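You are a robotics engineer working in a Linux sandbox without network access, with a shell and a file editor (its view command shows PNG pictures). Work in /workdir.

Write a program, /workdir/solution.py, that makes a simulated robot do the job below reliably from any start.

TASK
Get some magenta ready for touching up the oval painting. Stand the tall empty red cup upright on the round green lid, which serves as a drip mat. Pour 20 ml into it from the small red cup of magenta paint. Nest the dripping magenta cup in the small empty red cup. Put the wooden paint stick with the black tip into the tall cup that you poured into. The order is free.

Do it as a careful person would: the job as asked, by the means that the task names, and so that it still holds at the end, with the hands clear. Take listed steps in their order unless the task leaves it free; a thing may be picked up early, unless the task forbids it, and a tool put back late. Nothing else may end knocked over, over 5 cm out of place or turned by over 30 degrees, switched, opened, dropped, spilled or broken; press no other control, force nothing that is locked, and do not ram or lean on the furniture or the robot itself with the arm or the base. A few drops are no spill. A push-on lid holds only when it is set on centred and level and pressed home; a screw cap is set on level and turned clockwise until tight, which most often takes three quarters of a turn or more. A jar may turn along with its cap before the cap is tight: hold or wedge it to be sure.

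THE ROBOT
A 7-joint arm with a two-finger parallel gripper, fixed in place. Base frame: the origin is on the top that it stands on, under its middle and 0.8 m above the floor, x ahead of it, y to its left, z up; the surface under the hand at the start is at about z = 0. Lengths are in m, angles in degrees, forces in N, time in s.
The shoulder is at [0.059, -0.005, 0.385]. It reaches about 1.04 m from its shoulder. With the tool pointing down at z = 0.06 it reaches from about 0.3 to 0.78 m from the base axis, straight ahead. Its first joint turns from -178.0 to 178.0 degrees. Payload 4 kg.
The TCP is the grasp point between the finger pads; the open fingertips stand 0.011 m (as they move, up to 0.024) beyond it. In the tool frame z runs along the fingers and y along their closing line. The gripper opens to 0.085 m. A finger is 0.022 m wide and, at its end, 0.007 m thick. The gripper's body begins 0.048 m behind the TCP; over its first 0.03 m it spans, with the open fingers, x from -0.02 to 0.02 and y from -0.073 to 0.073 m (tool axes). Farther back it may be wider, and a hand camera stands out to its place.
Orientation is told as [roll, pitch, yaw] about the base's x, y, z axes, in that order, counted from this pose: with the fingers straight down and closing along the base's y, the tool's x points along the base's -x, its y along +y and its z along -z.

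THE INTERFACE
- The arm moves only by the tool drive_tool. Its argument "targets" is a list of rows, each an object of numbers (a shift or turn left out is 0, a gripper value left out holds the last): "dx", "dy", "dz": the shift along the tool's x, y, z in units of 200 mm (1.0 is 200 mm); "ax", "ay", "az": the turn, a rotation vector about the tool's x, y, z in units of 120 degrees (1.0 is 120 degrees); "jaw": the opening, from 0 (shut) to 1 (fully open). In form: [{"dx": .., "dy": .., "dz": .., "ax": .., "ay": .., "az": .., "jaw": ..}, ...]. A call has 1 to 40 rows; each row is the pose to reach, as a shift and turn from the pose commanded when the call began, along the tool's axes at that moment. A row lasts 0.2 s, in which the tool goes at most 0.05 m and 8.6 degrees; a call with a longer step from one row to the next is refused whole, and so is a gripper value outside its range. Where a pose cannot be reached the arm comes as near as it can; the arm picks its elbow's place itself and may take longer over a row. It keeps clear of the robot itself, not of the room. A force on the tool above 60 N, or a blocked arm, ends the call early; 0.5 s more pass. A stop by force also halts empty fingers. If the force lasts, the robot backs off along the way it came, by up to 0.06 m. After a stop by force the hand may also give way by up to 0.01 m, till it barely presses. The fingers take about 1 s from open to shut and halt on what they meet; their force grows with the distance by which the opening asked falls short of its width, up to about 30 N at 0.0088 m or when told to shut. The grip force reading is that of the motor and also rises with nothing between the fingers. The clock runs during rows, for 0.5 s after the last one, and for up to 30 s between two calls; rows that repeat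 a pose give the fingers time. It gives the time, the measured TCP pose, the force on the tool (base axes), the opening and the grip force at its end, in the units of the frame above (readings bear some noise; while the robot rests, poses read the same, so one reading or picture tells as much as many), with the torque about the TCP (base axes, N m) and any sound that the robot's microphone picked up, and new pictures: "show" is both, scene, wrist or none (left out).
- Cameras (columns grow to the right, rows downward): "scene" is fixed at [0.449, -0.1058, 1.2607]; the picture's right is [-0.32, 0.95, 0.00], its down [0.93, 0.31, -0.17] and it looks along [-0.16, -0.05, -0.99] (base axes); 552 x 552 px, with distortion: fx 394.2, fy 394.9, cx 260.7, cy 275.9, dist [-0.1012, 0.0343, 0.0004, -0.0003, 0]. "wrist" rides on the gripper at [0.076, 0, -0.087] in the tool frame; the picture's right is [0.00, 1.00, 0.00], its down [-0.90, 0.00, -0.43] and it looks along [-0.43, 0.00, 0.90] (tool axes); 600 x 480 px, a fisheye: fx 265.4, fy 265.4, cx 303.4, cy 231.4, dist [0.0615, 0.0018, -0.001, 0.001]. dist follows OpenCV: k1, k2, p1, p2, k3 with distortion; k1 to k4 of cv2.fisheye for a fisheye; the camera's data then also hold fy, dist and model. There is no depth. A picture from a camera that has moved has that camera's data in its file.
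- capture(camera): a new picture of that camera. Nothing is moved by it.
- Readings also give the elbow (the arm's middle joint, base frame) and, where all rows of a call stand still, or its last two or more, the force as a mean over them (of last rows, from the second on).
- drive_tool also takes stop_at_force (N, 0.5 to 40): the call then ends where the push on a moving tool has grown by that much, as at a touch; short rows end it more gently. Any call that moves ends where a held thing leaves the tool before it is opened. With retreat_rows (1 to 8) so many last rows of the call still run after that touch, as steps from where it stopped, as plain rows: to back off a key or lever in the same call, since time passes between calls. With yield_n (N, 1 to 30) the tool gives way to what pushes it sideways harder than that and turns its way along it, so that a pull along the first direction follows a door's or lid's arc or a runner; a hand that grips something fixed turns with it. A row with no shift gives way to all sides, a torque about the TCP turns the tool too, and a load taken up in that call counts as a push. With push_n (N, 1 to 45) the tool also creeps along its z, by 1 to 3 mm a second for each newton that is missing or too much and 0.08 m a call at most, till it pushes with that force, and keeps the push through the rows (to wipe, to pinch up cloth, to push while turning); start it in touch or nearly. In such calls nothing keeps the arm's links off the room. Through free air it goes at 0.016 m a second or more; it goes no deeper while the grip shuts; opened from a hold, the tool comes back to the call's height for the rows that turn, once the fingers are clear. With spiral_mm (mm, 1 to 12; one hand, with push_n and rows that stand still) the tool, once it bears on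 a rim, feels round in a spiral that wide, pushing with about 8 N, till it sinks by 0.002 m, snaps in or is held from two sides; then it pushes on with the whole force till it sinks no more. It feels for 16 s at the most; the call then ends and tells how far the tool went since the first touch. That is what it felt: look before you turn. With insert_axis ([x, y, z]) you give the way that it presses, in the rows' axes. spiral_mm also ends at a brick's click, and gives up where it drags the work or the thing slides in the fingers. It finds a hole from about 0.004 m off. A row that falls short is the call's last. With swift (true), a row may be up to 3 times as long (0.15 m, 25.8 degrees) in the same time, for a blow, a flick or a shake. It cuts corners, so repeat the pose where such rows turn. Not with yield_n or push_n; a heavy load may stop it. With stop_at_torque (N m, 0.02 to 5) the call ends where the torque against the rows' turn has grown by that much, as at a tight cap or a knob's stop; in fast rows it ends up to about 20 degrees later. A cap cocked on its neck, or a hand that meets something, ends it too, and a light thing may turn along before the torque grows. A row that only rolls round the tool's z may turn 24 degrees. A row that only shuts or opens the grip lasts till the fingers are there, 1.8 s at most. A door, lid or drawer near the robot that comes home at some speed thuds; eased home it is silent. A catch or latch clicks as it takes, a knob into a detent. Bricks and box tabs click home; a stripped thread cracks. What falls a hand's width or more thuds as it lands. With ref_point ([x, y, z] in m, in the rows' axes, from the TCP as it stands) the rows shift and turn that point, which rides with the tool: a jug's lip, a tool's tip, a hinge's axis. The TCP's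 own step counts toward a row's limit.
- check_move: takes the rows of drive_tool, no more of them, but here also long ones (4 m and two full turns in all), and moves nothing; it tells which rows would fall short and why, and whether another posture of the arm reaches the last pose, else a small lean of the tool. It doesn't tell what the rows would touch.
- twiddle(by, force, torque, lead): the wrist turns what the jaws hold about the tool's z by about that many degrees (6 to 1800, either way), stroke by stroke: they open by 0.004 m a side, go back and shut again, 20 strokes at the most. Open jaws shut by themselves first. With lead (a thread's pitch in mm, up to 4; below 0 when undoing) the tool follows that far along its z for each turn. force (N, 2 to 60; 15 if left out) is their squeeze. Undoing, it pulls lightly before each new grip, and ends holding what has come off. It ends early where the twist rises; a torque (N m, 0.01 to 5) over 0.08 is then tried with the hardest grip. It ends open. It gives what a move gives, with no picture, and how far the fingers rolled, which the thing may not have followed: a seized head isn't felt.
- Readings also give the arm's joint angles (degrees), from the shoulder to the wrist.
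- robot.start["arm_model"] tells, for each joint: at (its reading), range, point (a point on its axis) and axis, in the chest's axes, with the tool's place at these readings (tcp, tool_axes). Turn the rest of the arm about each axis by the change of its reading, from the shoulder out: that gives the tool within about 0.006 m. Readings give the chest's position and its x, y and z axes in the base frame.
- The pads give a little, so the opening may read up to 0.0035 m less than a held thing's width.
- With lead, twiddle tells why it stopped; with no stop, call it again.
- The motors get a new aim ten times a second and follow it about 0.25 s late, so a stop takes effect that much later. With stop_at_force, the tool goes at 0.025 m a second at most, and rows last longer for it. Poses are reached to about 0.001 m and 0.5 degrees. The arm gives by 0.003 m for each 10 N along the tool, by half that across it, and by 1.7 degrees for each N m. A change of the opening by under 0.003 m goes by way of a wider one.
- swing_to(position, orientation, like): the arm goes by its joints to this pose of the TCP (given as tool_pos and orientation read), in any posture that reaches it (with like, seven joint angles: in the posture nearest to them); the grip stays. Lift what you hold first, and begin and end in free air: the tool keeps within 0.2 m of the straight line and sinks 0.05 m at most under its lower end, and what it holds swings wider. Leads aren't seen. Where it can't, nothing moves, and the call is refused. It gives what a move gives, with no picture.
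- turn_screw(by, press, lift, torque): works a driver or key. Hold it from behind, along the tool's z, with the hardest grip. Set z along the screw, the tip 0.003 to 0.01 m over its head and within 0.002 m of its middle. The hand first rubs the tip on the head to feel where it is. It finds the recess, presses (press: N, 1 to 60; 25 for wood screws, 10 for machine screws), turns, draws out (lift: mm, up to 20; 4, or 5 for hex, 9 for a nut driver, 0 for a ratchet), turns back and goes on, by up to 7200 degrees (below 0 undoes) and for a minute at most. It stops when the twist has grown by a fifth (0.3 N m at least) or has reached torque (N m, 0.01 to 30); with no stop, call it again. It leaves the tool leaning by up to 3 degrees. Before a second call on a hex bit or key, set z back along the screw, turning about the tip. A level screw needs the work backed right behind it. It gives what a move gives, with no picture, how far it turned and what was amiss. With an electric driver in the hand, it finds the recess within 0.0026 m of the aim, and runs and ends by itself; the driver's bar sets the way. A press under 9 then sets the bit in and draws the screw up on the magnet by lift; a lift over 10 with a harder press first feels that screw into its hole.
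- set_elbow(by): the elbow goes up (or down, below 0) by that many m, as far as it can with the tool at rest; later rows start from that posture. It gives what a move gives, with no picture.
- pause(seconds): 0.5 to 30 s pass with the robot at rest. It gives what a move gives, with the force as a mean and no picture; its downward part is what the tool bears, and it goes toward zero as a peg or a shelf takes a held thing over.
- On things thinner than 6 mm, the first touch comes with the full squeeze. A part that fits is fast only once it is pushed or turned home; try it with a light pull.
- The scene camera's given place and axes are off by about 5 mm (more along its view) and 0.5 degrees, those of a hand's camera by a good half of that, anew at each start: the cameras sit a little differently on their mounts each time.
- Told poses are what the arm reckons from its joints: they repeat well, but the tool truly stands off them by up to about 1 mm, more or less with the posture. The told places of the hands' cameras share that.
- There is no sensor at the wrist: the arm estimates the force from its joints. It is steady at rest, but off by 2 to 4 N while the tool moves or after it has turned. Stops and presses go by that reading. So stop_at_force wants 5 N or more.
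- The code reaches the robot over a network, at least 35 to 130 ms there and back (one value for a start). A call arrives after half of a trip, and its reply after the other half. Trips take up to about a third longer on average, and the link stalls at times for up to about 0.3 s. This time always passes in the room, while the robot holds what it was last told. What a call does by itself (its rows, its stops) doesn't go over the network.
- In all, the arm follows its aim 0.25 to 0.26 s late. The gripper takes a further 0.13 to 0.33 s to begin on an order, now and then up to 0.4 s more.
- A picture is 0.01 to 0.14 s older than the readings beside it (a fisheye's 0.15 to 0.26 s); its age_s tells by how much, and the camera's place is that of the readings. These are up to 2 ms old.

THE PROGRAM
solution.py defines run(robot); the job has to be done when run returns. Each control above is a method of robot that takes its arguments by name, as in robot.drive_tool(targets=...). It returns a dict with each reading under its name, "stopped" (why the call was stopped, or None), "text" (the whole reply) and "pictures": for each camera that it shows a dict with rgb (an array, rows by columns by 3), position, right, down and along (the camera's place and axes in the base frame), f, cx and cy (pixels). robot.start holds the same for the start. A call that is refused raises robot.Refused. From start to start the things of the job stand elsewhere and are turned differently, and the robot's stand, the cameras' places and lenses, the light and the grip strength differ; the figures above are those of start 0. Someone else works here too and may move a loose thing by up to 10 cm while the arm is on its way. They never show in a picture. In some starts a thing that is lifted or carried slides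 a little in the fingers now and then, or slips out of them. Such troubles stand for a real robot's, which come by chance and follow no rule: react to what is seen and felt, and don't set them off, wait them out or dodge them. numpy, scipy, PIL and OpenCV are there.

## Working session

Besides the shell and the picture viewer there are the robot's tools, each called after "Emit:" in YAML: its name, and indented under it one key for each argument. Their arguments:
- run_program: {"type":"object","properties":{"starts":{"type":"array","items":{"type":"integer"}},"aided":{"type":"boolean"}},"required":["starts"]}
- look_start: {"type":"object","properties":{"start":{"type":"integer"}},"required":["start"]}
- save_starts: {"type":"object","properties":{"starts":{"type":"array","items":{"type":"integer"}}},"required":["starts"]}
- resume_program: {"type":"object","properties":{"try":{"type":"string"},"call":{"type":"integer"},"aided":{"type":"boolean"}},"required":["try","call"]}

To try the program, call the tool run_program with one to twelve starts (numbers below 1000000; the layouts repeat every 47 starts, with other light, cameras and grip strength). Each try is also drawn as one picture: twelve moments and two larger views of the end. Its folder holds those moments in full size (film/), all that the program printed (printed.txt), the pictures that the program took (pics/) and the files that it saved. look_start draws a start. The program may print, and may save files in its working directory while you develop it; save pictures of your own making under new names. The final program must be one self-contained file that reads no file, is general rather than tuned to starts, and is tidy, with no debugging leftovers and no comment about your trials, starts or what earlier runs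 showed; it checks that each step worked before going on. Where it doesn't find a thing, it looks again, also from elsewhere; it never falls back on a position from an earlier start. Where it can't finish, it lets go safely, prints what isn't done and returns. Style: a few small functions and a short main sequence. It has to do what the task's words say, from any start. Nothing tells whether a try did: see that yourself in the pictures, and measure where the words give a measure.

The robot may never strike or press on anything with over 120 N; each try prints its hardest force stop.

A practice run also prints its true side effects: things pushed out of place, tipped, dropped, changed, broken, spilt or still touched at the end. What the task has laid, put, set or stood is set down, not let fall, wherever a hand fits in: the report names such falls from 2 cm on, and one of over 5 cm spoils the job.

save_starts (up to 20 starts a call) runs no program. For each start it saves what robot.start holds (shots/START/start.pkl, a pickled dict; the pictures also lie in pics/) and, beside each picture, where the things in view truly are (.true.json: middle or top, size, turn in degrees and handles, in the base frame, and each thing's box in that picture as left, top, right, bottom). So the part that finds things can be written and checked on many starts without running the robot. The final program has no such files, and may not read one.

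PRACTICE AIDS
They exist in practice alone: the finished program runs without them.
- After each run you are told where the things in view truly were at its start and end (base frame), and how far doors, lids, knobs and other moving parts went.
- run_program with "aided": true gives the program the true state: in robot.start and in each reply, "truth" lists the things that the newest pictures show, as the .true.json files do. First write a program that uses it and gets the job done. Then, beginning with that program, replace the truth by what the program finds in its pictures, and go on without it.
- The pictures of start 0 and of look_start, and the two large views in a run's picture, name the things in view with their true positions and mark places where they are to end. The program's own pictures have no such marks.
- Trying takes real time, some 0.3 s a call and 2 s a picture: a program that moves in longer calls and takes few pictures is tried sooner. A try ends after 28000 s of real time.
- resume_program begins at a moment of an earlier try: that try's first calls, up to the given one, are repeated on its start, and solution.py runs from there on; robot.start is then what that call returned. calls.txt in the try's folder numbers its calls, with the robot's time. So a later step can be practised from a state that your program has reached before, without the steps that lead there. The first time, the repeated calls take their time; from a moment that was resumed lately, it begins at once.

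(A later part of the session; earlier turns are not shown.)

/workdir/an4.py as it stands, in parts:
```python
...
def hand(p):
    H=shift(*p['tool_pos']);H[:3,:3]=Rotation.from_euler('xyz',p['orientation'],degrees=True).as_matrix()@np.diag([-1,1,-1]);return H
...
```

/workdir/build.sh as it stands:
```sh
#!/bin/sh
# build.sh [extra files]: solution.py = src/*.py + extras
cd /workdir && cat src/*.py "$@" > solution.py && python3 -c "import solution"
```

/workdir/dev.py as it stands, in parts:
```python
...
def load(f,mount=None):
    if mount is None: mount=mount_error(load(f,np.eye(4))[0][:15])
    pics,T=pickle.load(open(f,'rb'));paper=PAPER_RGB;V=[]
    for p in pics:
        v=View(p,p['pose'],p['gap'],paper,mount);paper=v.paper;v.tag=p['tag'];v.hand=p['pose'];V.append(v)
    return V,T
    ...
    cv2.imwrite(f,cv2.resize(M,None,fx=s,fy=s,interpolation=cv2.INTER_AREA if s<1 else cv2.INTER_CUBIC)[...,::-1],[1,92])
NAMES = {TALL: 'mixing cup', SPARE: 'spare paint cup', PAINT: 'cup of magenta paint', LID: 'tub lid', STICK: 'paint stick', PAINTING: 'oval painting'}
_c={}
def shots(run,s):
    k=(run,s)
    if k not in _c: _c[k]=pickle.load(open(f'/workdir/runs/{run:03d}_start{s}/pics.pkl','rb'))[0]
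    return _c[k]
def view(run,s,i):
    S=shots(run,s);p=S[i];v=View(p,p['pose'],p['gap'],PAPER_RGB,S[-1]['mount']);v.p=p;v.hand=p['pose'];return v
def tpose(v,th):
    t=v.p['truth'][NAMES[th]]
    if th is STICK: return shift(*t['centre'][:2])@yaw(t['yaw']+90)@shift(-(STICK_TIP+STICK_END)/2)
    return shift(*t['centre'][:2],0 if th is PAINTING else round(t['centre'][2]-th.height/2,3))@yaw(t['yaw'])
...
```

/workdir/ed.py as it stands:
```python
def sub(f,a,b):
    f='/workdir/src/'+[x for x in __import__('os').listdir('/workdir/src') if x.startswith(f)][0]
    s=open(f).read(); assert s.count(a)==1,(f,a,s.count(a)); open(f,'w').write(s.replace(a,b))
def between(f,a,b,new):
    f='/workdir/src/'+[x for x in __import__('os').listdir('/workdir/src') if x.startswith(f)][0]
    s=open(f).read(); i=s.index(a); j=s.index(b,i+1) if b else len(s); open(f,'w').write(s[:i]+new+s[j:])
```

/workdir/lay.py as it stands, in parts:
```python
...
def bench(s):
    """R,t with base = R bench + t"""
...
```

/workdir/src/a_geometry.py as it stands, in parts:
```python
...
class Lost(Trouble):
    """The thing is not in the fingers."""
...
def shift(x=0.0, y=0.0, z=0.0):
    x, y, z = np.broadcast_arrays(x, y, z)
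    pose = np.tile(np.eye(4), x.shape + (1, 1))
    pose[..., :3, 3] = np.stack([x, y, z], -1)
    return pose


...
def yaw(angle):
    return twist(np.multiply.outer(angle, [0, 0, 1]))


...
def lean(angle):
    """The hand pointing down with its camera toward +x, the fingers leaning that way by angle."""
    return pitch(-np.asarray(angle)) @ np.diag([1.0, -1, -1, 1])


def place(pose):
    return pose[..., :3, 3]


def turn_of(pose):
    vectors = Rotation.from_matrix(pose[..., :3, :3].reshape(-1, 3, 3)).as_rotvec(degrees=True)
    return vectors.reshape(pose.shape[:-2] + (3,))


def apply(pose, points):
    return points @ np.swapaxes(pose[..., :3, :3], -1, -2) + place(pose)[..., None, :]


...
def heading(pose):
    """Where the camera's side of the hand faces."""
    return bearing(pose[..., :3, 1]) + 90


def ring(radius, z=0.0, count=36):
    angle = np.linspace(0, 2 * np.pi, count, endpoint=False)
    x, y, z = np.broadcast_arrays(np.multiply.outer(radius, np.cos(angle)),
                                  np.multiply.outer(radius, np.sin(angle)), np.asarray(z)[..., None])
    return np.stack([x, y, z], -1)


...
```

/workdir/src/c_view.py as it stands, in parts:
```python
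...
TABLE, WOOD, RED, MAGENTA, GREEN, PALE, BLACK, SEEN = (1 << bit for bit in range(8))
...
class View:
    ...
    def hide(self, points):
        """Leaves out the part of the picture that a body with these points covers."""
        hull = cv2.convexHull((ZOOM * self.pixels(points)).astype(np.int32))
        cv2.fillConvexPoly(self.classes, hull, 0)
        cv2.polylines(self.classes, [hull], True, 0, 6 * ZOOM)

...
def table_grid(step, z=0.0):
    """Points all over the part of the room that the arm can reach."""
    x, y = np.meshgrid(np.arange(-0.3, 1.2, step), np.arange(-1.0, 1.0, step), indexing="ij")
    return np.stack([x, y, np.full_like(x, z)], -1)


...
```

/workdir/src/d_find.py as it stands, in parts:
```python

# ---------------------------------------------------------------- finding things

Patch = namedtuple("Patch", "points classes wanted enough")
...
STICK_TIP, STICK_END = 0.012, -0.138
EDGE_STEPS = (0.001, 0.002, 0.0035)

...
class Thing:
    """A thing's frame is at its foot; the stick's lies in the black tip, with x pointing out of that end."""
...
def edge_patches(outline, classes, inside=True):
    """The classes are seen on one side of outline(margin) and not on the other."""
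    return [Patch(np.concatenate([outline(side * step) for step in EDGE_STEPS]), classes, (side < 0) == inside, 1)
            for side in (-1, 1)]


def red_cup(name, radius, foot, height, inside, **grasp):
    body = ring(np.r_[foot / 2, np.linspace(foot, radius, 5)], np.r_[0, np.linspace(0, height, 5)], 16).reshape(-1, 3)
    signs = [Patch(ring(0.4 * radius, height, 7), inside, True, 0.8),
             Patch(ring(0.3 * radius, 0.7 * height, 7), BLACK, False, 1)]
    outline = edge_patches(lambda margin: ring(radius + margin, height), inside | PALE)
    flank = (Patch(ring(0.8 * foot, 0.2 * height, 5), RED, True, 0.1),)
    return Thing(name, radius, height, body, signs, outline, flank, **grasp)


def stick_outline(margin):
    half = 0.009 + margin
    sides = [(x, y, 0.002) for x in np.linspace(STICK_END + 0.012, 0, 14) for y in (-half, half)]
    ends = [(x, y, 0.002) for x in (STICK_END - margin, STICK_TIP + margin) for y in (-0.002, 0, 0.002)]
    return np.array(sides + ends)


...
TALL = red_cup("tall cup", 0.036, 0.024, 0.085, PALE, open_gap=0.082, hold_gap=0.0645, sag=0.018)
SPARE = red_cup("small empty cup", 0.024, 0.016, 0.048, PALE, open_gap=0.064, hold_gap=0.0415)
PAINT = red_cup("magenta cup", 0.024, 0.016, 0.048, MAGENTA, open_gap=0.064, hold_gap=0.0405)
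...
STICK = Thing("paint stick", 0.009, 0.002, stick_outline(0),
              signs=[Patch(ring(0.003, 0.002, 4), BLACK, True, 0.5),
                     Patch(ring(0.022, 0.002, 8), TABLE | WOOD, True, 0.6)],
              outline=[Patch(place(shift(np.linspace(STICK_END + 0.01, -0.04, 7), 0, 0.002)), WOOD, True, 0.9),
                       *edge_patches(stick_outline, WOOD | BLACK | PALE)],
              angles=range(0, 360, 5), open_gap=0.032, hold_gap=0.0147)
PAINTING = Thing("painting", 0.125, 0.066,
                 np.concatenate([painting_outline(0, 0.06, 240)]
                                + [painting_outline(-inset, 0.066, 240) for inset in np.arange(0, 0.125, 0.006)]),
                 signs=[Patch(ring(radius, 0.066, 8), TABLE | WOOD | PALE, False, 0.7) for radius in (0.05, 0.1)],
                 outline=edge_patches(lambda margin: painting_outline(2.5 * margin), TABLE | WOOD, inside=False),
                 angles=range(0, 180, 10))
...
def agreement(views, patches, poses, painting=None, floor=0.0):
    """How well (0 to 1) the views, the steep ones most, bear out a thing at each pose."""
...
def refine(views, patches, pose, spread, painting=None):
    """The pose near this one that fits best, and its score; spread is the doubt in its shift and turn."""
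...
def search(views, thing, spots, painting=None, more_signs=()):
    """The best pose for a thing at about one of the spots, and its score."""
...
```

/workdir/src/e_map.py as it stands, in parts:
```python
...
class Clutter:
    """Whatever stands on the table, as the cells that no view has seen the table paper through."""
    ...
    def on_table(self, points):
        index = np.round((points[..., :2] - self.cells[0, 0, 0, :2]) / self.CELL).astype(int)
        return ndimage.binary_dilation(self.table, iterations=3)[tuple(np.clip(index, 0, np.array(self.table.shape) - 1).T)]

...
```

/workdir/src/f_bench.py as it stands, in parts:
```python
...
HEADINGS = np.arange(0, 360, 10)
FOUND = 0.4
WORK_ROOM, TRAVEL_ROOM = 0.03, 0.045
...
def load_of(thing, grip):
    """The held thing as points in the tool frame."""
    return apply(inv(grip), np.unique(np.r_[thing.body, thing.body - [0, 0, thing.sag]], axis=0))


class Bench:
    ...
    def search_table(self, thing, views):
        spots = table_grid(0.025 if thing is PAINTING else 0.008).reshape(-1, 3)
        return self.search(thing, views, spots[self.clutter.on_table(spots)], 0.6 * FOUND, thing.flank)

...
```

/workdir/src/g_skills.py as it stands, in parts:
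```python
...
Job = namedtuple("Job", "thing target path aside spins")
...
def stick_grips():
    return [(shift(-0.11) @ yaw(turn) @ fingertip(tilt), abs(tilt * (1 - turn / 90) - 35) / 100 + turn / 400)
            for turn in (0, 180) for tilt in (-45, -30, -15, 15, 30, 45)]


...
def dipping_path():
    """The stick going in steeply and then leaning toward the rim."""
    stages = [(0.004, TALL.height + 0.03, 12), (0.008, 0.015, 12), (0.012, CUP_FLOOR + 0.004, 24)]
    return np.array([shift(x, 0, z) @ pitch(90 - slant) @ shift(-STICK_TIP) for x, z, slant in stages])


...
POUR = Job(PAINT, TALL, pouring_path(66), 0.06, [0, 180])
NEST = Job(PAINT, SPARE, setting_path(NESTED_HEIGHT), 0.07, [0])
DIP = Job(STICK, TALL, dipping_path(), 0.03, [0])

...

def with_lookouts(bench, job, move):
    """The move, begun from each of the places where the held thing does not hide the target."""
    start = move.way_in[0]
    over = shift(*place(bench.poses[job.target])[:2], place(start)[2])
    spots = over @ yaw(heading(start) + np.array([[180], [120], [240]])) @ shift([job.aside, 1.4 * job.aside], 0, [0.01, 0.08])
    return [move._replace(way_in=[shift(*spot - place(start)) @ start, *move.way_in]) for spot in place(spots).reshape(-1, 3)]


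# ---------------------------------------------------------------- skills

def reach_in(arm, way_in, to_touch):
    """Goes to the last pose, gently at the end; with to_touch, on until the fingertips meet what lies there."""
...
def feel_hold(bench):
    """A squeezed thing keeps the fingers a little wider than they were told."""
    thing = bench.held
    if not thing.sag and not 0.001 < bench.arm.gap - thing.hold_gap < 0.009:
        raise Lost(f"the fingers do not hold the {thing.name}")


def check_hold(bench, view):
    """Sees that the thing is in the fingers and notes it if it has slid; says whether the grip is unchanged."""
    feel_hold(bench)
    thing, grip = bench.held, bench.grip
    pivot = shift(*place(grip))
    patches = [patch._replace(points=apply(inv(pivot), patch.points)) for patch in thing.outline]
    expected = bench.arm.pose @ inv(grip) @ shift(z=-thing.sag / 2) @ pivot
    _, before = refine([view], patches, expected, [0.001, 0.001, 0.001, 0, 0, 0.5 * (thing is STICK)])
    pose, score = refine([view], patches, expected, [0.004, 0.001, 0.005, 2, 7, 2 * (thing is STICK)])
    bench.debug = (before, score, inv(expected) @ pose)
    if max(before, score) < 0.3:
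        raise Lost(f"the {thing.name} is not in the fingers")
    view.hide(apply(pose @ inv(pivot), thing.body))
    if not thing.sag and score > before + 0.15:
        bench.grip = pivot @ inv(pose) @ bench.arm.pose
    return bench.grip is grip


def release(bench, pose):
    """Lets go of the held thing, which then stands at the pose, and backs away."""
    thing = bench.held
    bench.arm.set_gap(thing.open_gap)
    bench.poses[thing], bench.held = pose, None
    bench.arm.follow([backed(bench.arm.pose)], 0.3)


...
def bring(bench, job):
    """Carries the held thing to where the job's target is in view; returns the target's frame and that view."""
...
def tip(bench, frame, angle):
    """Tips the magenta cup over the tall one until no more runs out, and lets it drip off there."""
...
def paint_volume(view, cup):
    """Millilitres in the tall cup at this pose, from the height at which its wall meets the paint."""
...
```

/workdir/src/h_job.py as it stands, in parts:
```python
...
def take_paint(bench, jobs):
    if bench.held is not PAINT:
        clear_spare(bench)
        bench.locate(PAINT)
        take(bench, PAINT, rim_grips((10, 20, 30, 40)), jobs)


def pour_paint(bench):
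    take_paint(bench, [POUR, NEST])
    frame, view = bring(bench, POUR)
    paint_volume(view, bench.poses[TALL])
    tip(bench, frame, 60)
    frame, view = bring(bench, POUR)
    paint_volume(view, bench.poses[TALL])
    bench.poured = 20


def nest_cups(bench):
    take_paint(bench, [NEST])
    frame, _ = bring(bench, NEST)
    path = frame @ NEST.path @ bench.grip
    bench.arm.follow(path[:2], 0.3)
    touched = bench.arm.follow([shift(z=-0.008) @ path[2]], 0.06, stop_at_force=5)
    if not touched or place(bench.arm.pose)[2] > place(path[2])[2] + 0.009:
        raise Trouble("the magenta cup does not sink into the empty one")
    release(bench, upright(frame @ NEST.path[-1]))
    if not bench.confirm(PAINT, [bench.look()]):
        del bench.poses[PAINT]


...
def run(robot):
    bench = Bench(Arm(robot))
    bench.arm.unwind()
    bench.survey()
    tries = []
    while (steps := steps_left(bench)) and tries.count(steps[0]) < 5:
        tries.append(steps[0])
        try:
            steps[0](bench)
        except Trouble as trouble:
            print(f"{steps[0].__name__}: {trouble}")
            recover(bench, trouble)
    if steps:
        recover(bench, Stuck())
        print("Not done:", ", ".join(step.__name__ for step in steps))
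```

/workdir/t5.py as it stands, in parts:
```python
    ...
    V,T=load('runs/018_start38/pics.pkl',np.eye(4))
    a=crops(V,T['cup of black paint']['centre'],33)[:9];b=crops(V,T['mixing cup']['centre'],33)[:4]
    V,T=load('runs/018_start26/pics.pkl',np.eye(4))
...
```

View /workdir/v/m.jpg

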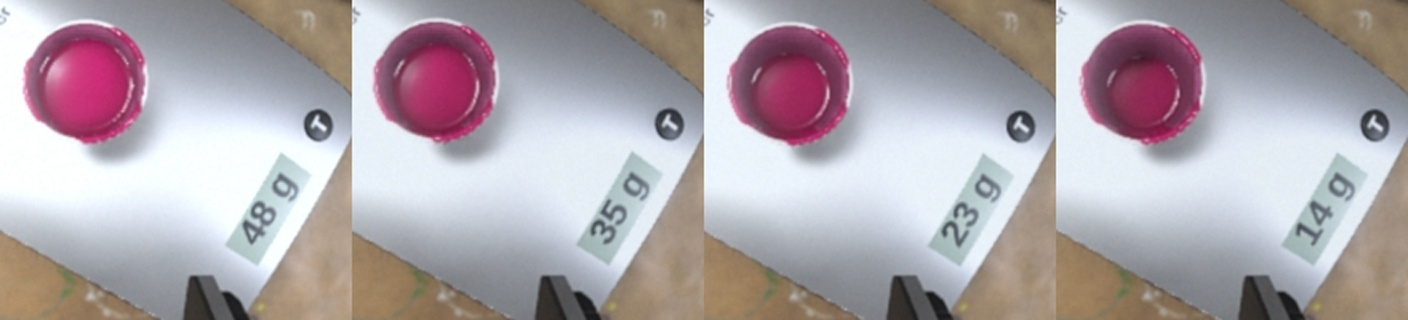

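```bash
cd /workdir
python3 - <<'E'
from ed import *
between('d','def red_cup','def stick_outline','''def red_cup(name, radius, foot, height, inside, **grasp):
    body = ring(np.r_[foot / 2, np.linspace(foot, radius, 5)], np.r_[0, np.linspace(0, height, 5)], 16).reshape(-1, 3)
    signs = [Patch(ring(0.4 * radius, height, 7), inside, True, 0.8)]
    outline = edge_patches(lambda margin: ring(radius + 0.0008 + margin, height), inside | PALE)
    flank = (Patch(ring(0.8 * foot, 0.2 * height, 5), RED, True, 0.1),
             Patch(ring(0.3 * radius, 0.7 * height, 7), BLACK, False, 1.5 * height / 0.1275))
    return Thing(name, radius, height, body, signs, outline, flank, **grasp)


''')
E
cat > t10.py <<'E'
from dev import *
import dev
def cupT(th,off,sig):
    th.outline=edge_patches(lambda m: ring(th.radius+off+m,th.height),(MAGENTA|PALE) if th is PAINT else PALE)
for s in (3,8,9,45):
    S=shots(35,s)
    for th,idx in ((TALL,(12,13,14)),(TALL,(15,)),(TALL,(18,19)),(SPARE,(20,21))):
        V=[view(35,s,i) for i in idx];P=tpose(V[-1],th);o=[]
        for off in (0,.0008,.0015,.002):
            cupT(th,off,0);p,sc=refine(V,th.outline,P,[.003,.003,0,0,0,0]);o.append('%.2f(%.1f)'%(sc,1e3*norm(place(p)-place(P))))
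        cupT(th,.0008,0)
        spots=np.mgrid[-0.25:0.25:0.006,-0.25:0.25:0.006,0:1].reshape(3,-1).T;spots=spots[norm(spots,axis=1)>.03]
        p,sc=search(V,th,place(P)+spots,S[-1]['poses'] and S[12]['poses']['painting'])
        print(s,th.name[:5],idx,*o,'false %.2f'%sc,None if p is None else np.round(place(p)-place(P),2)[:2])
for s in (3,8):
    V=[view(35,s,i) for i in range(10)];t=V[-1].p['truth']['cup of black paint'];P=shift(*t['centre'][:2])
    for v in sorted(V,key=lambda v:norm(place(v.pose)-place(P)))[:3]: print('black as tall',[round(agreement([v],[p],P[None])[0],2) for p in TALL.signs+TALL.outline+list(TALL.flank)])
E
python3 t10.py | sed 's/np.float64//g'
```

```text
3 tall  (12, 13, 14) 0.63(1.5) 0.88(1.4) 0.99(1.5) 0.98(1.4) false 0.33 [-0.22 -0.15]
3 tall  (15,) 0.61(2.2) 0.82(1.7) 0.98(1.2) 0.98(1.6) false 0.49 [0.07 0.11]
3 tall  (18, 19) 0.44(3.1) 0.53(1.1) 0.65(0.3) 0.71(0.3) false 0.28 [-0.02  0.01]
3 small (20, 21) 0.54(2.6) 0.78(1.4) 0.97(1.7) 0.99(1.7) false 0.37 [0.22 0.15]
8 tall  (12, 13, 14) 0.72(1.3) 0.94(1.7) 0.98(1.3) 0.95(1.3) false 0.44 [-0.23  0.25]
8 tall  (15,) 0.62(2.7) 0.87(1.8) 0.96(2.2) 0.96(1.9) false 0.47 [0.12 0.01]
8 tall  (18, 19) 0.56(1.9) 0.73(0.4) 0.80(1.0) 0.80(0.9) false 0.33 [-0.13  0.21]
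8 small (20, 21) 0.67(0.4) 0.88(1.1) 0.94(1.3) 0.95(1.2) false 0.33 [-0.23  0.17]
9 tall  (12, 13, 14) 0.56(1.0) 0.78(0.1) 0.88(0.6) 0.90(1.0) false 0.36 [ 0.16 -0.13]
9 tall  (15,) 0.63(2.8) 0.90(1.5) 0.98(1.7) 0.98(1.9) false 0.50 [ 0.03 -0.1 ]
9 tall  (18, 19) 0.47(0.9) 0.66(0.8) 0.82(1.0) 0.90(0.8) false 0.33 [ 0.01 -0.  ]
9 small (20, 21) 0.55(2.4) 0.74(1.4) 0.87(1.7) 0.90(1.8) false 0.49 [ 0.11 -0.19]
45 tall  (12, 13, 14) 0.65(0.6) 0.91(0.5) 0.98(0.8) 0.98(0.6) false 0.34 [-0.    0.23]
45 tall  (15,) 0.63(1.9) 0.82(0.9) 0.98(1.5) 0.98(1.5) false 0.69 [-0.11 -0.06]
45 tall  (18, 19) 0.60(1.8) 0.78(1.9) 0.91(1.3) 0.90(1.1) false 0.36 [-0.23  0.15]
45 small (20, 21) 0.66(1.8) 0.89(0.9) 0.96(1.1) 0.95(1.0) false 0.37 [0.21 0.09]
black as tall [(0.0), (0.75), (0.9), (1.0), (0.0)]
black as tall [(0.0), (0.85), (0.93), (0.0), (0.0)]
black as tall [(0.0), (0.0), (0.0), (0.0), (0.0)]
black as tall [(0.0), (0.88), (0.79), (0.0), (0.0)]
black as tall [(0.25), (0.68), (0.85), (1.0), (0.0)]
black as tall [(0.0), (0.0), (0.0), (0.0), (0.0)]
```

```bash
cd /workdir && python3 - <<'E'
from ed import *
between('d','def red_cup','def stick_outline','''def red_cup(name, radius, foot, height, inside, **grasp):
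    body = ring(np.r_[foot / 2, np.linspace(foot, radius, 5)], np.r_[0, np.linspace(0, height, 5)], 16).reshape(-1, 3)
    signs = [Patch(ring(0.4 * radius, height, 7), inside, True, 0.8)]
    outline = edge_patches(lambda margin: ring(radius + ROLLED_RIM + margin, height), inside | PALE)
    flank = (Patch(ring(0.8 * foot, 0.2 * height, 5), RED, True, 0.1),)
    return Thing(name, radius, height, body, signs, outline, flank, **grasp)


''')
sub('d','EDGE_STEPS = (','ROLLED_RIM = 0.0017\nEDGE_STEPS = (')
E
cat > t10.py <<'E'
from dev import *
for f in sorted(glob.glob('runs/018_*/pics.pkl')+glob.glob('runs/019_*/pics.pkl')+glob.glob('runs/035_*/pics.pkl')):
    V,T=load(f) if '035' not in f else ([view(35,int(f.split('start')[1].split('/')[0]),i) for i in range(10)],None)
    V=V[:10];T=T if '018' in f else pickle.load(open(f,'rb'))[0][9].get('truth',T);C=Clutter(V)
    sp=table_grid(.025).reshape(-1,3);pa,_=search(V,PAINTING,sp[C.on_table(sp)])
    sp=table_grid(.008).reshape(-1,3);sp=sp[C.on_table(sp)];o=[]
    for th in (TALL,PAINT,SPARE):
        c=np.array(T[NAMES[th]]['centre'])*[1,1,0];near=norm(sp-c,axis=1)<.04
        if th is SPARE: far=~near&(norm(sp-np.array(T[NAMES[TALL]]['centre'])*[1,1,0],axis=1)>.046)
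        else: far=~near
        p,s=search(V,th,sp[near],pa,th.flank);q,s2=search(V,th,sp[far],pa,th.flank)
        o.append('%.2f(%.1f) f%.2f'%(s,-1 if p is None else 1e3*norm(place(p)-c),s2))
    print(f[5:16],*o,sep=' | ')
for s,idx in ((9,(25,26,27,28)),(45,(49,50,51,52))):
  for i in idx:
    v=view(35,s,i);g=v.p['grip'];pv=shift(*place(g));pat=[p._replace(points=apply(inv(pv),p.points)) for p in PAINT.outline];e=v.hand@inv(g)@pv
    o=[]
    for sp in ([.004,.001,.005,0,0,0],[.004,.001,.005,0,7,0]):
        p,sc=refine([v],pat,e,sp);d=inv(e)@p;o.append('%.2f %s %s'%(sc,np.round(place(d)*1e3,1),np.round(turn_of(d)[1],1)))
    print(s,i,'%.2f'%agreement([v],pat,e[None])[0],*o)
E
python3 t10.py | sed 's/np.float64//g'
```

```text
018_start0/ | 0.75(1.1) f0.24 | 0.64(1.7) f0.00 | 0.89(1.2) f0.28
018_start10 | 0.82(1.5) f0.27 | 0.57(1.8) f0.00 | 0.86(1.4) f0.12
018_start26 | 0.88(0.6) f0.27 | 0.73(0.9) f0.00 | 0.89(0.6) f0.28
018_start35 | 0.59(3.4) f0.24 | 0.64(1.6) f0.10 | 0.93(1.3) f0.31
018_start38 | 0.46(2.3) f0.26 | 0.73(2.1) f0.00 | 0.73(1.1) f0.23
018_start8/ | 0.92(2.3) f0.37 | 0.65(2.1) f0.00 | 0.97(1.1) f0.30
019_start15 | 0.79(0.7) f0.30 | 0.43(3.5) f0.00 | 0.78(0.2) f0.30
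019_start3/ | 0.91(1.7) f0.30 | 0.55(1.1) f0.00 | 0.95(1.3) f0.30
019_start45 | 0.91(1.2) f0.28 | 0.61(1.4) f0.12 | 0.91(1.2) f0.30
019_start9/ | 0.93(0.9) f0.40 | 0.58(2.6) f0.00 | 0.89(1.6) f0.19
035_start3/ | 0.92(1.4) f0.23 | 0.56(0.6) f0.11 | 0.97(1.5) f0.29
035_start45 | 0.92(0.7) f0.31 | 0.62(1.0) f0.10 | 0.90(0.9) f0.30
035_start8/ | 0.90(2.5) f0.24 | 0.61(0.8) f0.11 | 0.93(1.3) f0.30
035_start9/ | 0.90(0.6) f0.41 | 0.62(2.6) f0.00 | 0.88(1.5) f0.21
9 25 0.73 0.93 [-0.3 -3.1 -1.7] 0.0 0.96 [-0.9 -2.9 -7.2] 9.8
9 26 0.64 0.94 [ 2.3  3.3 -3.9] 0.0 0.96 [ 1.2  3.  -8.5] -15.6
9 27 0.75 0.92 [ 2.3  1.9 -4.3] 0.0 0.94 [ 2.3  1.8 -4.8] -2.0
9 28 0.81 0.96 [ 2.1  2.9 -4. ] 0.0 0.96 [ 0.9  2.6 -6.3] -10.8
45 49 0.91 0.96 [ 0.1  0.  -2. ] -0.0 0.96 [-0.8  0.1 -8.2] 13.1
45 50 0.81 0.94 [-0.3 -0.2 -2.2] 0.0 0.96 [-0.2 -0.5 -7.2] -14.7
45 51 0.81 0.96 [ 0.   0.1 -3.2] 0.0 0.95 [ 0.1 -0.2 -7.9] -14.4
45 52 0.62 0.71 [-0.1 -0.2 -2.1] 0.0 0.76 [-0.2 -0.2 -7.5] -12.9
```

```bash
cd /workdir && python3 - <<'E'
from ed import *
sub('d','ROLLED_RIM = 0.0017\n','')
sub('d','''    outline = edge_patches(lambda margin: ring(radius + ROLLED_RIM + margin, height), inside | PALE)
''','''    glare = 0.0017 if inside == PALE else 0.0003  # a white rim looks this much wider than it is
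    outline = edge_patches(lambda margin: ring(radius + glare + margin, height), inside | PALE)
''')
sub('f','FOUND = 0.4','FOUND = 0.45')
sub('f','0.6 * FOUND, thing.flank','0.7 * FOUND, thing.flank')
between('g','def check_hold','def release','''def check_hold(bench, view):
    """Sees that the thing is in the fingers and notes it if it has slid; says whether the grip is unchanged."""
    feel_hold(bench)
    thing, grip = bench.held, bench.grip
    pivot = shift(*place(grip))
    patches = [patch._replace(points=apply(inv(pivot), patch.points)) for patch in thing.outline]
    expected = bench.arm.pose @ inv(grip) @ shift(z=-thing.sag / 2) @ pivot
    swivels = thing is STICK
    _, before = refine([view], patches, expected, [0.001, 0.001, 0.001, 0, 0, 0.5 * swivels])
    pose, score = refine([view], patches, expected, [0.005, 0.001, 0.005 * (not swivels), 0, 8 * swivels, 2 * swivels])
    bench.debug = (before, score, inv(expected) @ pose)
    if thing.sag and score < FOUND:
        raise Lost(f"the {thing.name} is not in the fingers")
    if not thing.sag and score > max(before + 0.15, FOUND):
        bench.grip = pivot @ inv(pose) @ bench.arm.pose
    view.hide(apply(bench.arm.pose, load_of(thing, bench.grip)))
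    return bench.grip is grip


''')
between('g','def with_lookouts','# ------','''def with_lookouts(bench, job, move):
    """The move, begun from each of the places where the held thing does not hide the target."""
    start = move.way_in[0]
    facing = yaw(heading(start))
    attitude = facing @ lean(25) if job is DIP else shift(*-place(start)) @ start
    over = shift(*place(bench.poses[job.target])[:2], place(start)[2]) @ facing
    spots = place(over @ yaw([[180], [115], [245]]) @ shift([job.aside, 1.3 * job.aside], 0, [0.01, 0.08]))
    return [move._replace(way_in=[shift(*spot) @ attitude, *move.way_in]) for spot in spots.reshape(-1, 3)]


''')
sub('g','DIP = Job(STICK, TALL, dipping_path(), 0.03, [0])','DIP = Job(STICK, TALL, dipping_path(), 0.09, [0])')
sub('g','''    stages = [(0.004, TALL.height + 0.03, 12), (0.008''','''    stages = [(0.004, TALL.height + 0.04, 12), (0.008''')
sub('g','+ turn / 400)','+ turn / 200)')
between('h','def pour_paint','def nest_cups','''def pour_paint(bench):
    take_paint(bench, [POUR, NEST])
    frame, view = bring(bench, POUR)
    for angle in (45, 52, 60):
        tip(bench, frame, angle)
        frame, view = bring(bench, POUR)
        paint_volume(view, bench.poses[TALL])
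    bench.poured = 20


''')
sub('h','tries.count(steps[0]) < 5','tries.count(steps[0]) < 3')
E
./build.sh dbg.py
```

```text
(no output)
```

Emit:
run_program:
  starts: [3,8,10,26,35,38]
  aided: true

```text
start 3: the program ran to its end; ended at 360 s after 180 calls; force stops 0; side effects: none; picture: runs/040_start3/film.png
truly, at the start (base frame, m): mixing cup middle [0.826, -0.184, 0.043], turned -114.0 degrees; tub lid middle [0.25, -0.368, 0.005], turned -147.0 degrees; cup of magenta paint middle [0.573, 0.016, 0.024], turned 69.0 degrees; spare paint cup middle [0.458, -0.384, 0.024], turned 163.0 degrees; paint stick middle [0.32, -0.309, 0.001], turned -123.0 degrees; cup of black paint middle [0.516, -0.254, 0.043], turned -45.0 degrees; cup of purple paint middle [0.583, -0.166, 0.024], turned -114.0 degrees; oval painting middle [0.311, 0.074, 0.063], turned -60.0 degrees; cup of yellow paint middle [0.644, -0.099, 0.024], turned -115.0 degrees
truly, at the end (base frame, m): mixing cup middle [0.254, -0.37, 0.053], turned -164.0 degrees; tub lid middle [0.25, -0.368, 0.005], turned -147.0 degrees; cup of magenta paint middle [0.582, 0.022, 0.024], turned 76.0 degrees; spare paint cup middle [0.469, -0.38, 0.024], turned 175.0 degrees; paint stick middle [0.32, -0.309, 0.001], turned -123.0 degrees; yoghurt pot middle [0.523, 0.145, 0.03], turned 98.0 degrees; oval painting middle [0.311, 0.074, 0.063], turned -60.0 degrees; cup of yellow paint middle [0.644, -0.099, 0.024], turned -115.0 degrees; cup of purple paint middle [0.583, -0.166, 0.024], turned -114.0 degrees; sponge middle [0.752, -0.011, 0.016]; yoghurt pot middle [0.491, 0.274, 0.03], turned 161.0 degrees; cup of black paint middle [0.516, -0.254, 0.043], turned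 -45.0 degrees; jar lid middle [0.636, 0.354, 0.092], turned -53.0 degrees
truly, parts that move: blower switch slides from 0 (shut) to 9 (open) mm: 0 at the start, 0 to 0 on the way, 0 at the end; kitchen scale tare button slides from 0 (shut) to 2 (open) mm: -0 at the start, -0 to -0 on the way, -0 at the end; medium pump slides from 0 (shut) to 13 (open) mm: -0 at the start, -0 to -0 on the way, -0 at the end; small spray bottle trigger turns from 0 (shut) to 20 (open) degrees: -0 at the start, -0 to -0 on the way, -0 at the end; dial turns from 0 (shut) to 355 (open) degrees: 0 at the start, 0 to 0 on the way, 0 at the end
stand_tall_cup: the tall cup is no longer where it was
nest_cups: the magenta cup does not sink into the empty one
nest_cups: the magenta cup does not sink into the empty one
nest_cups: the magenta cup does not sink into the empty one
Not done: nest_cups, add_stick

start 8: the program ran to its end; ended at 338 s after 160 calls; force stops 0; side effects: cup magenta tipped; spilled 17 ml or g; something was spilt; picture: runs/040_start8/film.png
truly, at the start (base frame, m): mixing cup middle [0.875, -0.219, 0.043], turned 25.0 degrees; tub lid middle [0.219, -0.301, 0.005], turned 21.0 degrees; cup of magenta paint middle [0.547, -0.054, 0.024], turned 126.0 degrees; spare paint cup middle [0.351, -0.203, 0.024], turned -169.0 degrees; paint stick middle [0.455, -0.445, 0.001], turned 45.0 degrees; oval painting middle [0.347, 0.039, 0.063], turned -60.0 degrees; yoghurt pot middle [0.558, 0.11, 0.03], turned 98.0 degrees
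truly, at the end (base frame, m): mixing cup middle [0.206, -0.328, 0.053], turned -91.0 degrees; tub lid middle [0.218, -0.303, 0.005], turned 21.0 degrees; cup of magenta paint middle [0.514, -0.039, 0.02], turned 96.0 degrees; spare paint cup middle [0.352, -0.203, 0.024], turned -169.0 degrees; paint stick middle [0.455, -0.445, 0.001], turned 45.0 degrees; yoghurt pot middle [0.422, -0.012, 0.03], turned 95.0 degrees; cup of yellow paint middle [0.679, -0.134, 0.024], turned -115.0 degrees; yoghurt pot middle [0.558, 0.11, 0.03], turned 98.0 degrees; cup of purple paint middle [0.619, -0.202, 0.024], turned -114.0 degrees; oval painting middle [0.347, 0.039, 0.063], turned -60.0 degrees; cup of black paint middle [0.552, -0.29, 0.043], turned -45.0 degrees; sponge middle [0.787, -0.046, 0.016]; yoghurt pot middle [0.526, 0.239, 0.03], turned 161.0 degrees; stir stick middle [0.74, 0.21, 0.001], turned -44.0 degrees; stir stick middle [0.769, 0.187, 0.001], turned -50.0 degrees; stir stick middle [0.797, 0.165, 0.001], turned -45.0 degrees
truly, parts that move: blower switch slides from 0 (shut) to 9 (open) mm: 0 at the start, 0 to 0 on the way, 0 at the end; spinner platter turns from 0 (shut) to 360 (open) degrees: 0 at the start, 0 to 0 on the way, 0 at the end; kitchen scale tare button slides from 0 (shut) to 2 (open) mm: -0 at the start, -0 to -0 on the way, -0 at the end; medium pump slides from 0 (shut) to 13 (open) mm: -0 at the start, -0 to -0 on the way, -0 at the end; small spray bottle trigger turns from 0 (shut) to 20 (open) degrees: -0 at the start, -0 to -0 on the way, -0 at the end; dial turns from 0 (shut) to 355 (open) degrees: 0 at the start, 0 to 0 on the way, 0 at the end
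nest_cups: the magenta cup does not sink into the empty one
nest_cups: the magenta cup does not sink into the empty one
nest_cups: the magenta cup does not sink into the empty one
While getting clear: stopped in row 9: the held thing left the tool; the commanded pose is now the measured one
Not done: nest_cups, stand_tall_cup, add_stick

start 10: the program ran to its end; ended at 395 s after 210 calls; force stops 0; side effects: spilled 4 ml or g; something was spilt; picture: runs/040_start10/film.png
truly, at the start (base frame, m): mixing cup middle [0.492, 0.034, 0.043], turned -124.0 degrees; tub lid middle [-0.017, 0.751, 0.005], turned -58.0 degrees; cup of magenta paint middle [0.216, 0.458, 0.024], turned -16.0 degrees; spare paint cup middle [0.164, 0.533, 0.024], turned 127.0 degrees; paint stick middle [0.092, 0.434, 0.001], turned -52.0 degrees; medium pump middle [0.6, -0.01, 0.196], slid to -0.0 (shut 0.0, open 0.013); small spray bottle trigger middle [0.299, -0.05, 0.18], turned to -0.0 degrees (shut 0.0, open 20.0); kitchen roll middle [0.685, 0.15, 0.115], turned -90.0 degrees; small spray bottle middle [0.33, -0.05, 0.112], turned 0.0 degrees; cup of yellow paint middle [0.385, 0.325, 0.024], turned -160.0 degrees; sponge middle [0.524, 0.311, 0.016]; cup of purple paint middle [0.295, 0.32, 0.024], turned -159.0 degrees; medium jug middle [0.62, -0.01, 0.082], turned -90.0 degrees; kitchen scale middle [0.24, 0.13, 0.009], turned -90.0 degrees; stick pot middle [0.65, 0.31, 0.049], turned -90.0 degrees; cup of black paint middle [0.185, 0.305, 0.043], turned -90.0 degrees
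truly, at the end (base frame, m): mixing cup middle [-0.021, 0.738, 0.053], turned -12.0 degrees; tub lid middle [-0.017, 0.751, 0.005], turned -57.0 degrees; cup of magenta paint middle [0.221, 0.457, 0.024], turned -15.0 degrees; spare paint cup middle [0.144, 0.516, 0.024], turned 127.0 degrees; paint stick middle [0.092, 0.434, 0.001], turned -52.0 degrees; cup of black paint middle [0.185, 0.305, 0.043], turned -90.0 degrees; cup of purple paint middle [0.295, 0.32, 0.024], turned -159.0 degrees; oval painting middle [0.273, 0.682, 0.063], turned -105.0 degrees; cup of yellow paint middle [0.385, 0.325, 0.024], turned -160.0 degrees
truly, parts that move: medium pump slides from 0 (shut) to 13 (open) mm: -0 at the start, -0 to -0 on the way, -0 at the end; small spray bottle trigger turns from 0 (shut) to 20 (open) degrees: -0 at the start, -0 to -0 on the way, -0 at the end; dial turns from 0 (shut) to 355 (open) degrees: 0 at the start, 0 to 0 on the way, 0 at the end; kitchen scale tare button slides from 0 (shut) to 2 (open) mm: -0 at the start, -0 to -0 on the way, -0 at the end
pour_paint: the tall cup is not to be seen
pour_paint: the tall cup is not to be seen
pour_paint: the tall cup is not to be seen
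Not done: pour_paint, nest_cups, add_stick

start 26: the program ran to its end; ended at 290 s after 183 calls; force stops 0; side effects: none; picture: runs/040_start26/film.png
truly, at the start (base frame, m): mixing cup middle [0.41, -0.463, 0.043], turned 25.0 degrees; tub lid middle [0.032, 0.254, 0.005], turned -64.0 degrees; cup of magenta paint middle [0.397, -0.103, 0.024], turned -22.0 degrees; spare paint cup middle [0.03, -0.241, 0.024], turned -38.0 degrees; paint stick middle [-0.075, -0.39, 0.001], turned -46.0 degrees; kitchen roll middle [0.685, -0.35, 0.115], turned -90.0 degrees; sponge middle [0.524, -0.189, 0.016]; medium pump middle [0.6, -0.51, 0.196], slid to -0.0 (shut 0.0, open 0.013); cup of yellow paint middle [0.385, -0.175, 0.024], turned -160.0 degrees; stick pot middle [0.65, -0.19, 0.049], turned -90.0 degrees; cup of purple paint middle [0.295, -0.18, 0.024], turned -159.0 degrees; small spray bottle trigger middle [0.299, -0.55, 0.18], turned to -0.0 degrees (shut 0.0, open 20.0); medium jug middle [0.62, -0.51, 0.082], turned -90.0 degrees; small spray bottle middle [0.33, -0.55, 0.112], turned 0.0 degrees; cup of black paint middle [0.185, -0.195, 0.043], turned -90.0 degrees; kitchen scale middle [0.24, -0.37, 0.009], turned -90.0 degrees
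truly, at the end (base frame, m): mixing cup middle [0.408, -0.462, 0.043], turned 24.0 degrees; tub lid middle [0.032, 0.254, 0.005], turned -64.0 degrees; cup of magenta paint middle [0.397, -0.103, 0.024], turned -22.0 degrees; spare paint cup middle [0.03, -0.241, 0.024], turned -38.0 degrees; paint stick middle [-0.075, -0.39, 0.001], turned -46.0 degrees; small spray bottle trigger middle [0.299, -0.55, 0.18], turned to -0.0 degrees (shut 0.0, open 20.0); medium pump middle [0.6, -0.51, 0.196], slid to -0.0 (shut 0.0, open 0.013); small spray bottle middle [0.33, -0.55, 0.112], turned 0.0 degrees; kitchen scale middle [0.24, -0.37, 0.009], turned -90.0 degrees; cup of yellow paint middle [0.385, -0.175, 0.024], turned -160.0 degrees; cup of purple paint middle [0.295, -0.18, 0.024], turned -159.0 degrees; kitchen roll middle [0.685, -0.35, 0.115], turned -90.0 degrees; cup of black paint middle [0.185, -0.195, 0.043], turned -90.0 degrees; sponge middle [0.524, -0.189, 0.016]; kitchen scale tare button middle [0.154, -0.425, 0.019], slid to -0.0 (shut 0.0, open 0.002); dial middle [0.18, -0.54, 0.048], turned to 0.0 degrees (shut 0.0, open 355.0)
truly, parts that move: medium pump slides from 0 (shut) to 13 (open) mm: -0 at the start, -0 to -0 on the way, -0 at the end; small spray bottle trigger turns from 0 (shut) to 20 (open) degrees: -0 at the start, -0 to -0 on the way, -0 at the end; kitchen scale tare button slides from 0 (shut) to 2 (open) mm: -0 at the start, -0 to -0 on the way, -0 at the end; dial turns from 0 (shut) to 355 (open) degrees: 0 at the start, 0 to 0 on the way, 0 at the end; blower switch slides from 0 (shut) to 9 (open) mm: 0 at the start, 0 to 0 on the way, 0 at the end
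stand_tall_cup: the hand has no clear way there
stand_tall_cup: the hand has no clear way there
stand_tall_cup: the hand has no clear way there
Not done: stand_tall_cup, pour_paint, nest_cups, add_stick

start 35: the program ran to its end; ended at 383 s after 190 calls; force stops 0; side effects: none; picture: runs/040_start35/film.png
truly, at the start (base frame, m): mixing cup middle [0.465, -0.803, 0.043], turned -56.0 degrees; tub lid middle [0.144, -0.269, 0.005], turned 147.0 degrees; cup of magenta paint middle [0.413, -0.35, 0.024], turned -29.0 degrees; spare paint cup middle [0.072, -0.38, 0.024], turned 132.0 degrees; paint stick middle [-0.014, -0.588, 0.001], turned 20.0 degrees; cup of black paint middle [0.185, -0.495, 0.043], turned -90.0 degrees; cup of purple paint middle [0.295, -0.48, 0.024], turned -159.0 degrees
truly, at the end (base frame, m): mixing cup middle [0.127, -0.281, 0.053], turned 23.0 degrees; tub lid middle [0.126, -0.279, 0.005], turned 147.0 degrees; cup of magenta paint middle [0.074, -0.381, 0.054], turned -176.0 degrees; spare paint cup middle [0.074, -0.381, 0.024], turned 134.0 degrees; paint stick middle [0.141, -0.269, 0.078], turned 132.0 degrees; yoghurt pot middle [0.207, -0.127, 0.03], turned 170.0 degrees; oval painting middle [0.272, -0.118, 0.063], turned -105.0 degrees; cup of black paint middle [0.185, -0.495, 0.043], turned -90.0 degrees
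truly, parts that move: kitchen scale tare button slides from 0 (shut) to 2 (open) mm: -0 at the start, -0 to -0 on the way, -0 at the end; blower switch slides from 0 (shut) to 9 (open) mm: 0 at the start, 0 to 0 on the way, 0 at the end; spinner knob turns from 0 (shut) to 90 (open) degrees: 0 at the start, 0 to 0 on the way, 0 at the end; small spray bottle trigger turns from 0 (shut) to 20 (open) degrees: -0 at the start, -0 to -0 on the way, -0 at the end; medium pump slides from 0 (shut) to 13 (open) mm: -0 at the start, -0 to -0 on the way, -0 at the end; dial turns from 0 (shut) to 355 (open) degrees: 0 at the start, 0 to 0 on the way, 0 at the end

start 38: the program ran to its end; ended at 375 s after 259 calls; force stops 0; side effects: cup mix tipped; picture: runs/040_start38/film.png
truly, at the start (base frame, m): mixing cup middle [0.977, -0.306, 0.043], turned 34.0 degrees; tub lid middle [0.25, -0.218, 0.005], turned -12.0 degrees; cup of magenta paint middle [0.547, -0.136, 0.024], turned 37.0 degrees; spare paint cup middle [0.441, -0.143, 0.024], turned 45.0 degrees; paint stick middle [0.342, -0.372, 0.001], turned 23.0 degrees; cup of black paint middle [0.552, -0.29, 0.043], turned -45.0 degrees; oval painting middle [0.347, 0.039, 0.063], turned -60.0 degrees; cup of purple paint middle [0.619, -0.201, 0.024], turned -114.0 degrees
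truly, at the end (base frame, m): mixing cup middle [0.894, -0.317, 0.03], turned 77.0 degrees; tub lid middle [0.25, -0.218, 0.005], turned -12.0 degrees; cup of magenta paint middle [0.547, -0.136, 0.024], turned 37.0 degrees; spare paint cup middle [0.441, -0.143, 0.024], turned 45.0 degrees; paint stick middle [0.342, -0.372, 0.001], turned 23.0 degrees; cup of black paint middle [0.552, -0.29, 0.043], turned -45.0 degrees; cup of purple paint middle [0.619, -0.201, 0.024], turned -114.0 degrees; cup of yellow paint middle [0.679, -0.134, 0.024], turned -115.0 degrees; oval painting middle [0.347, 0.039, 0.063], turned -60.0 degrees
truly, parts that move: blower switch slides from 0 (shut) to 9 (open) mm: 0 at the start, 0 to 0 on the way, 0 at the end; spinner platter turns from 0 (shut) to 360 (open) degrees: 0 at the start, 0 to 0 on the way, 0 at the end; kitchen scale tare button slides from 0 (shut) to 2 (open) mm: -0 at the start, -0 to -0 on the way, -0 at the end; dial turns from 0 (shut) to 355 (open) degrees: 0 at the start, 0 to 0 on the way, 0 at the end; medium pump slides from 0 (shut) to 13 (open) mm: -0 at the start, -0 to -0 on the way, -0 at the end; small spray bottle trigger turns from 0 (shut) to 20 (open) degrees: -0 at the start, -0 to -0 on the way, -0 at the end; spinner knob turns from 0 (shut) to 90 (open) degrees: 0 at the start, 0 to 0 on the way, 0 at the end
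stand_tall_cup: the tall cup is not in the fingers
stand_tall_cup: the tall cup is not to be seen
stand_tall_cup: the tall cup is not to be seen
Not done: stand_tall_cup, pour_paint, nest_cups, add_stick
```

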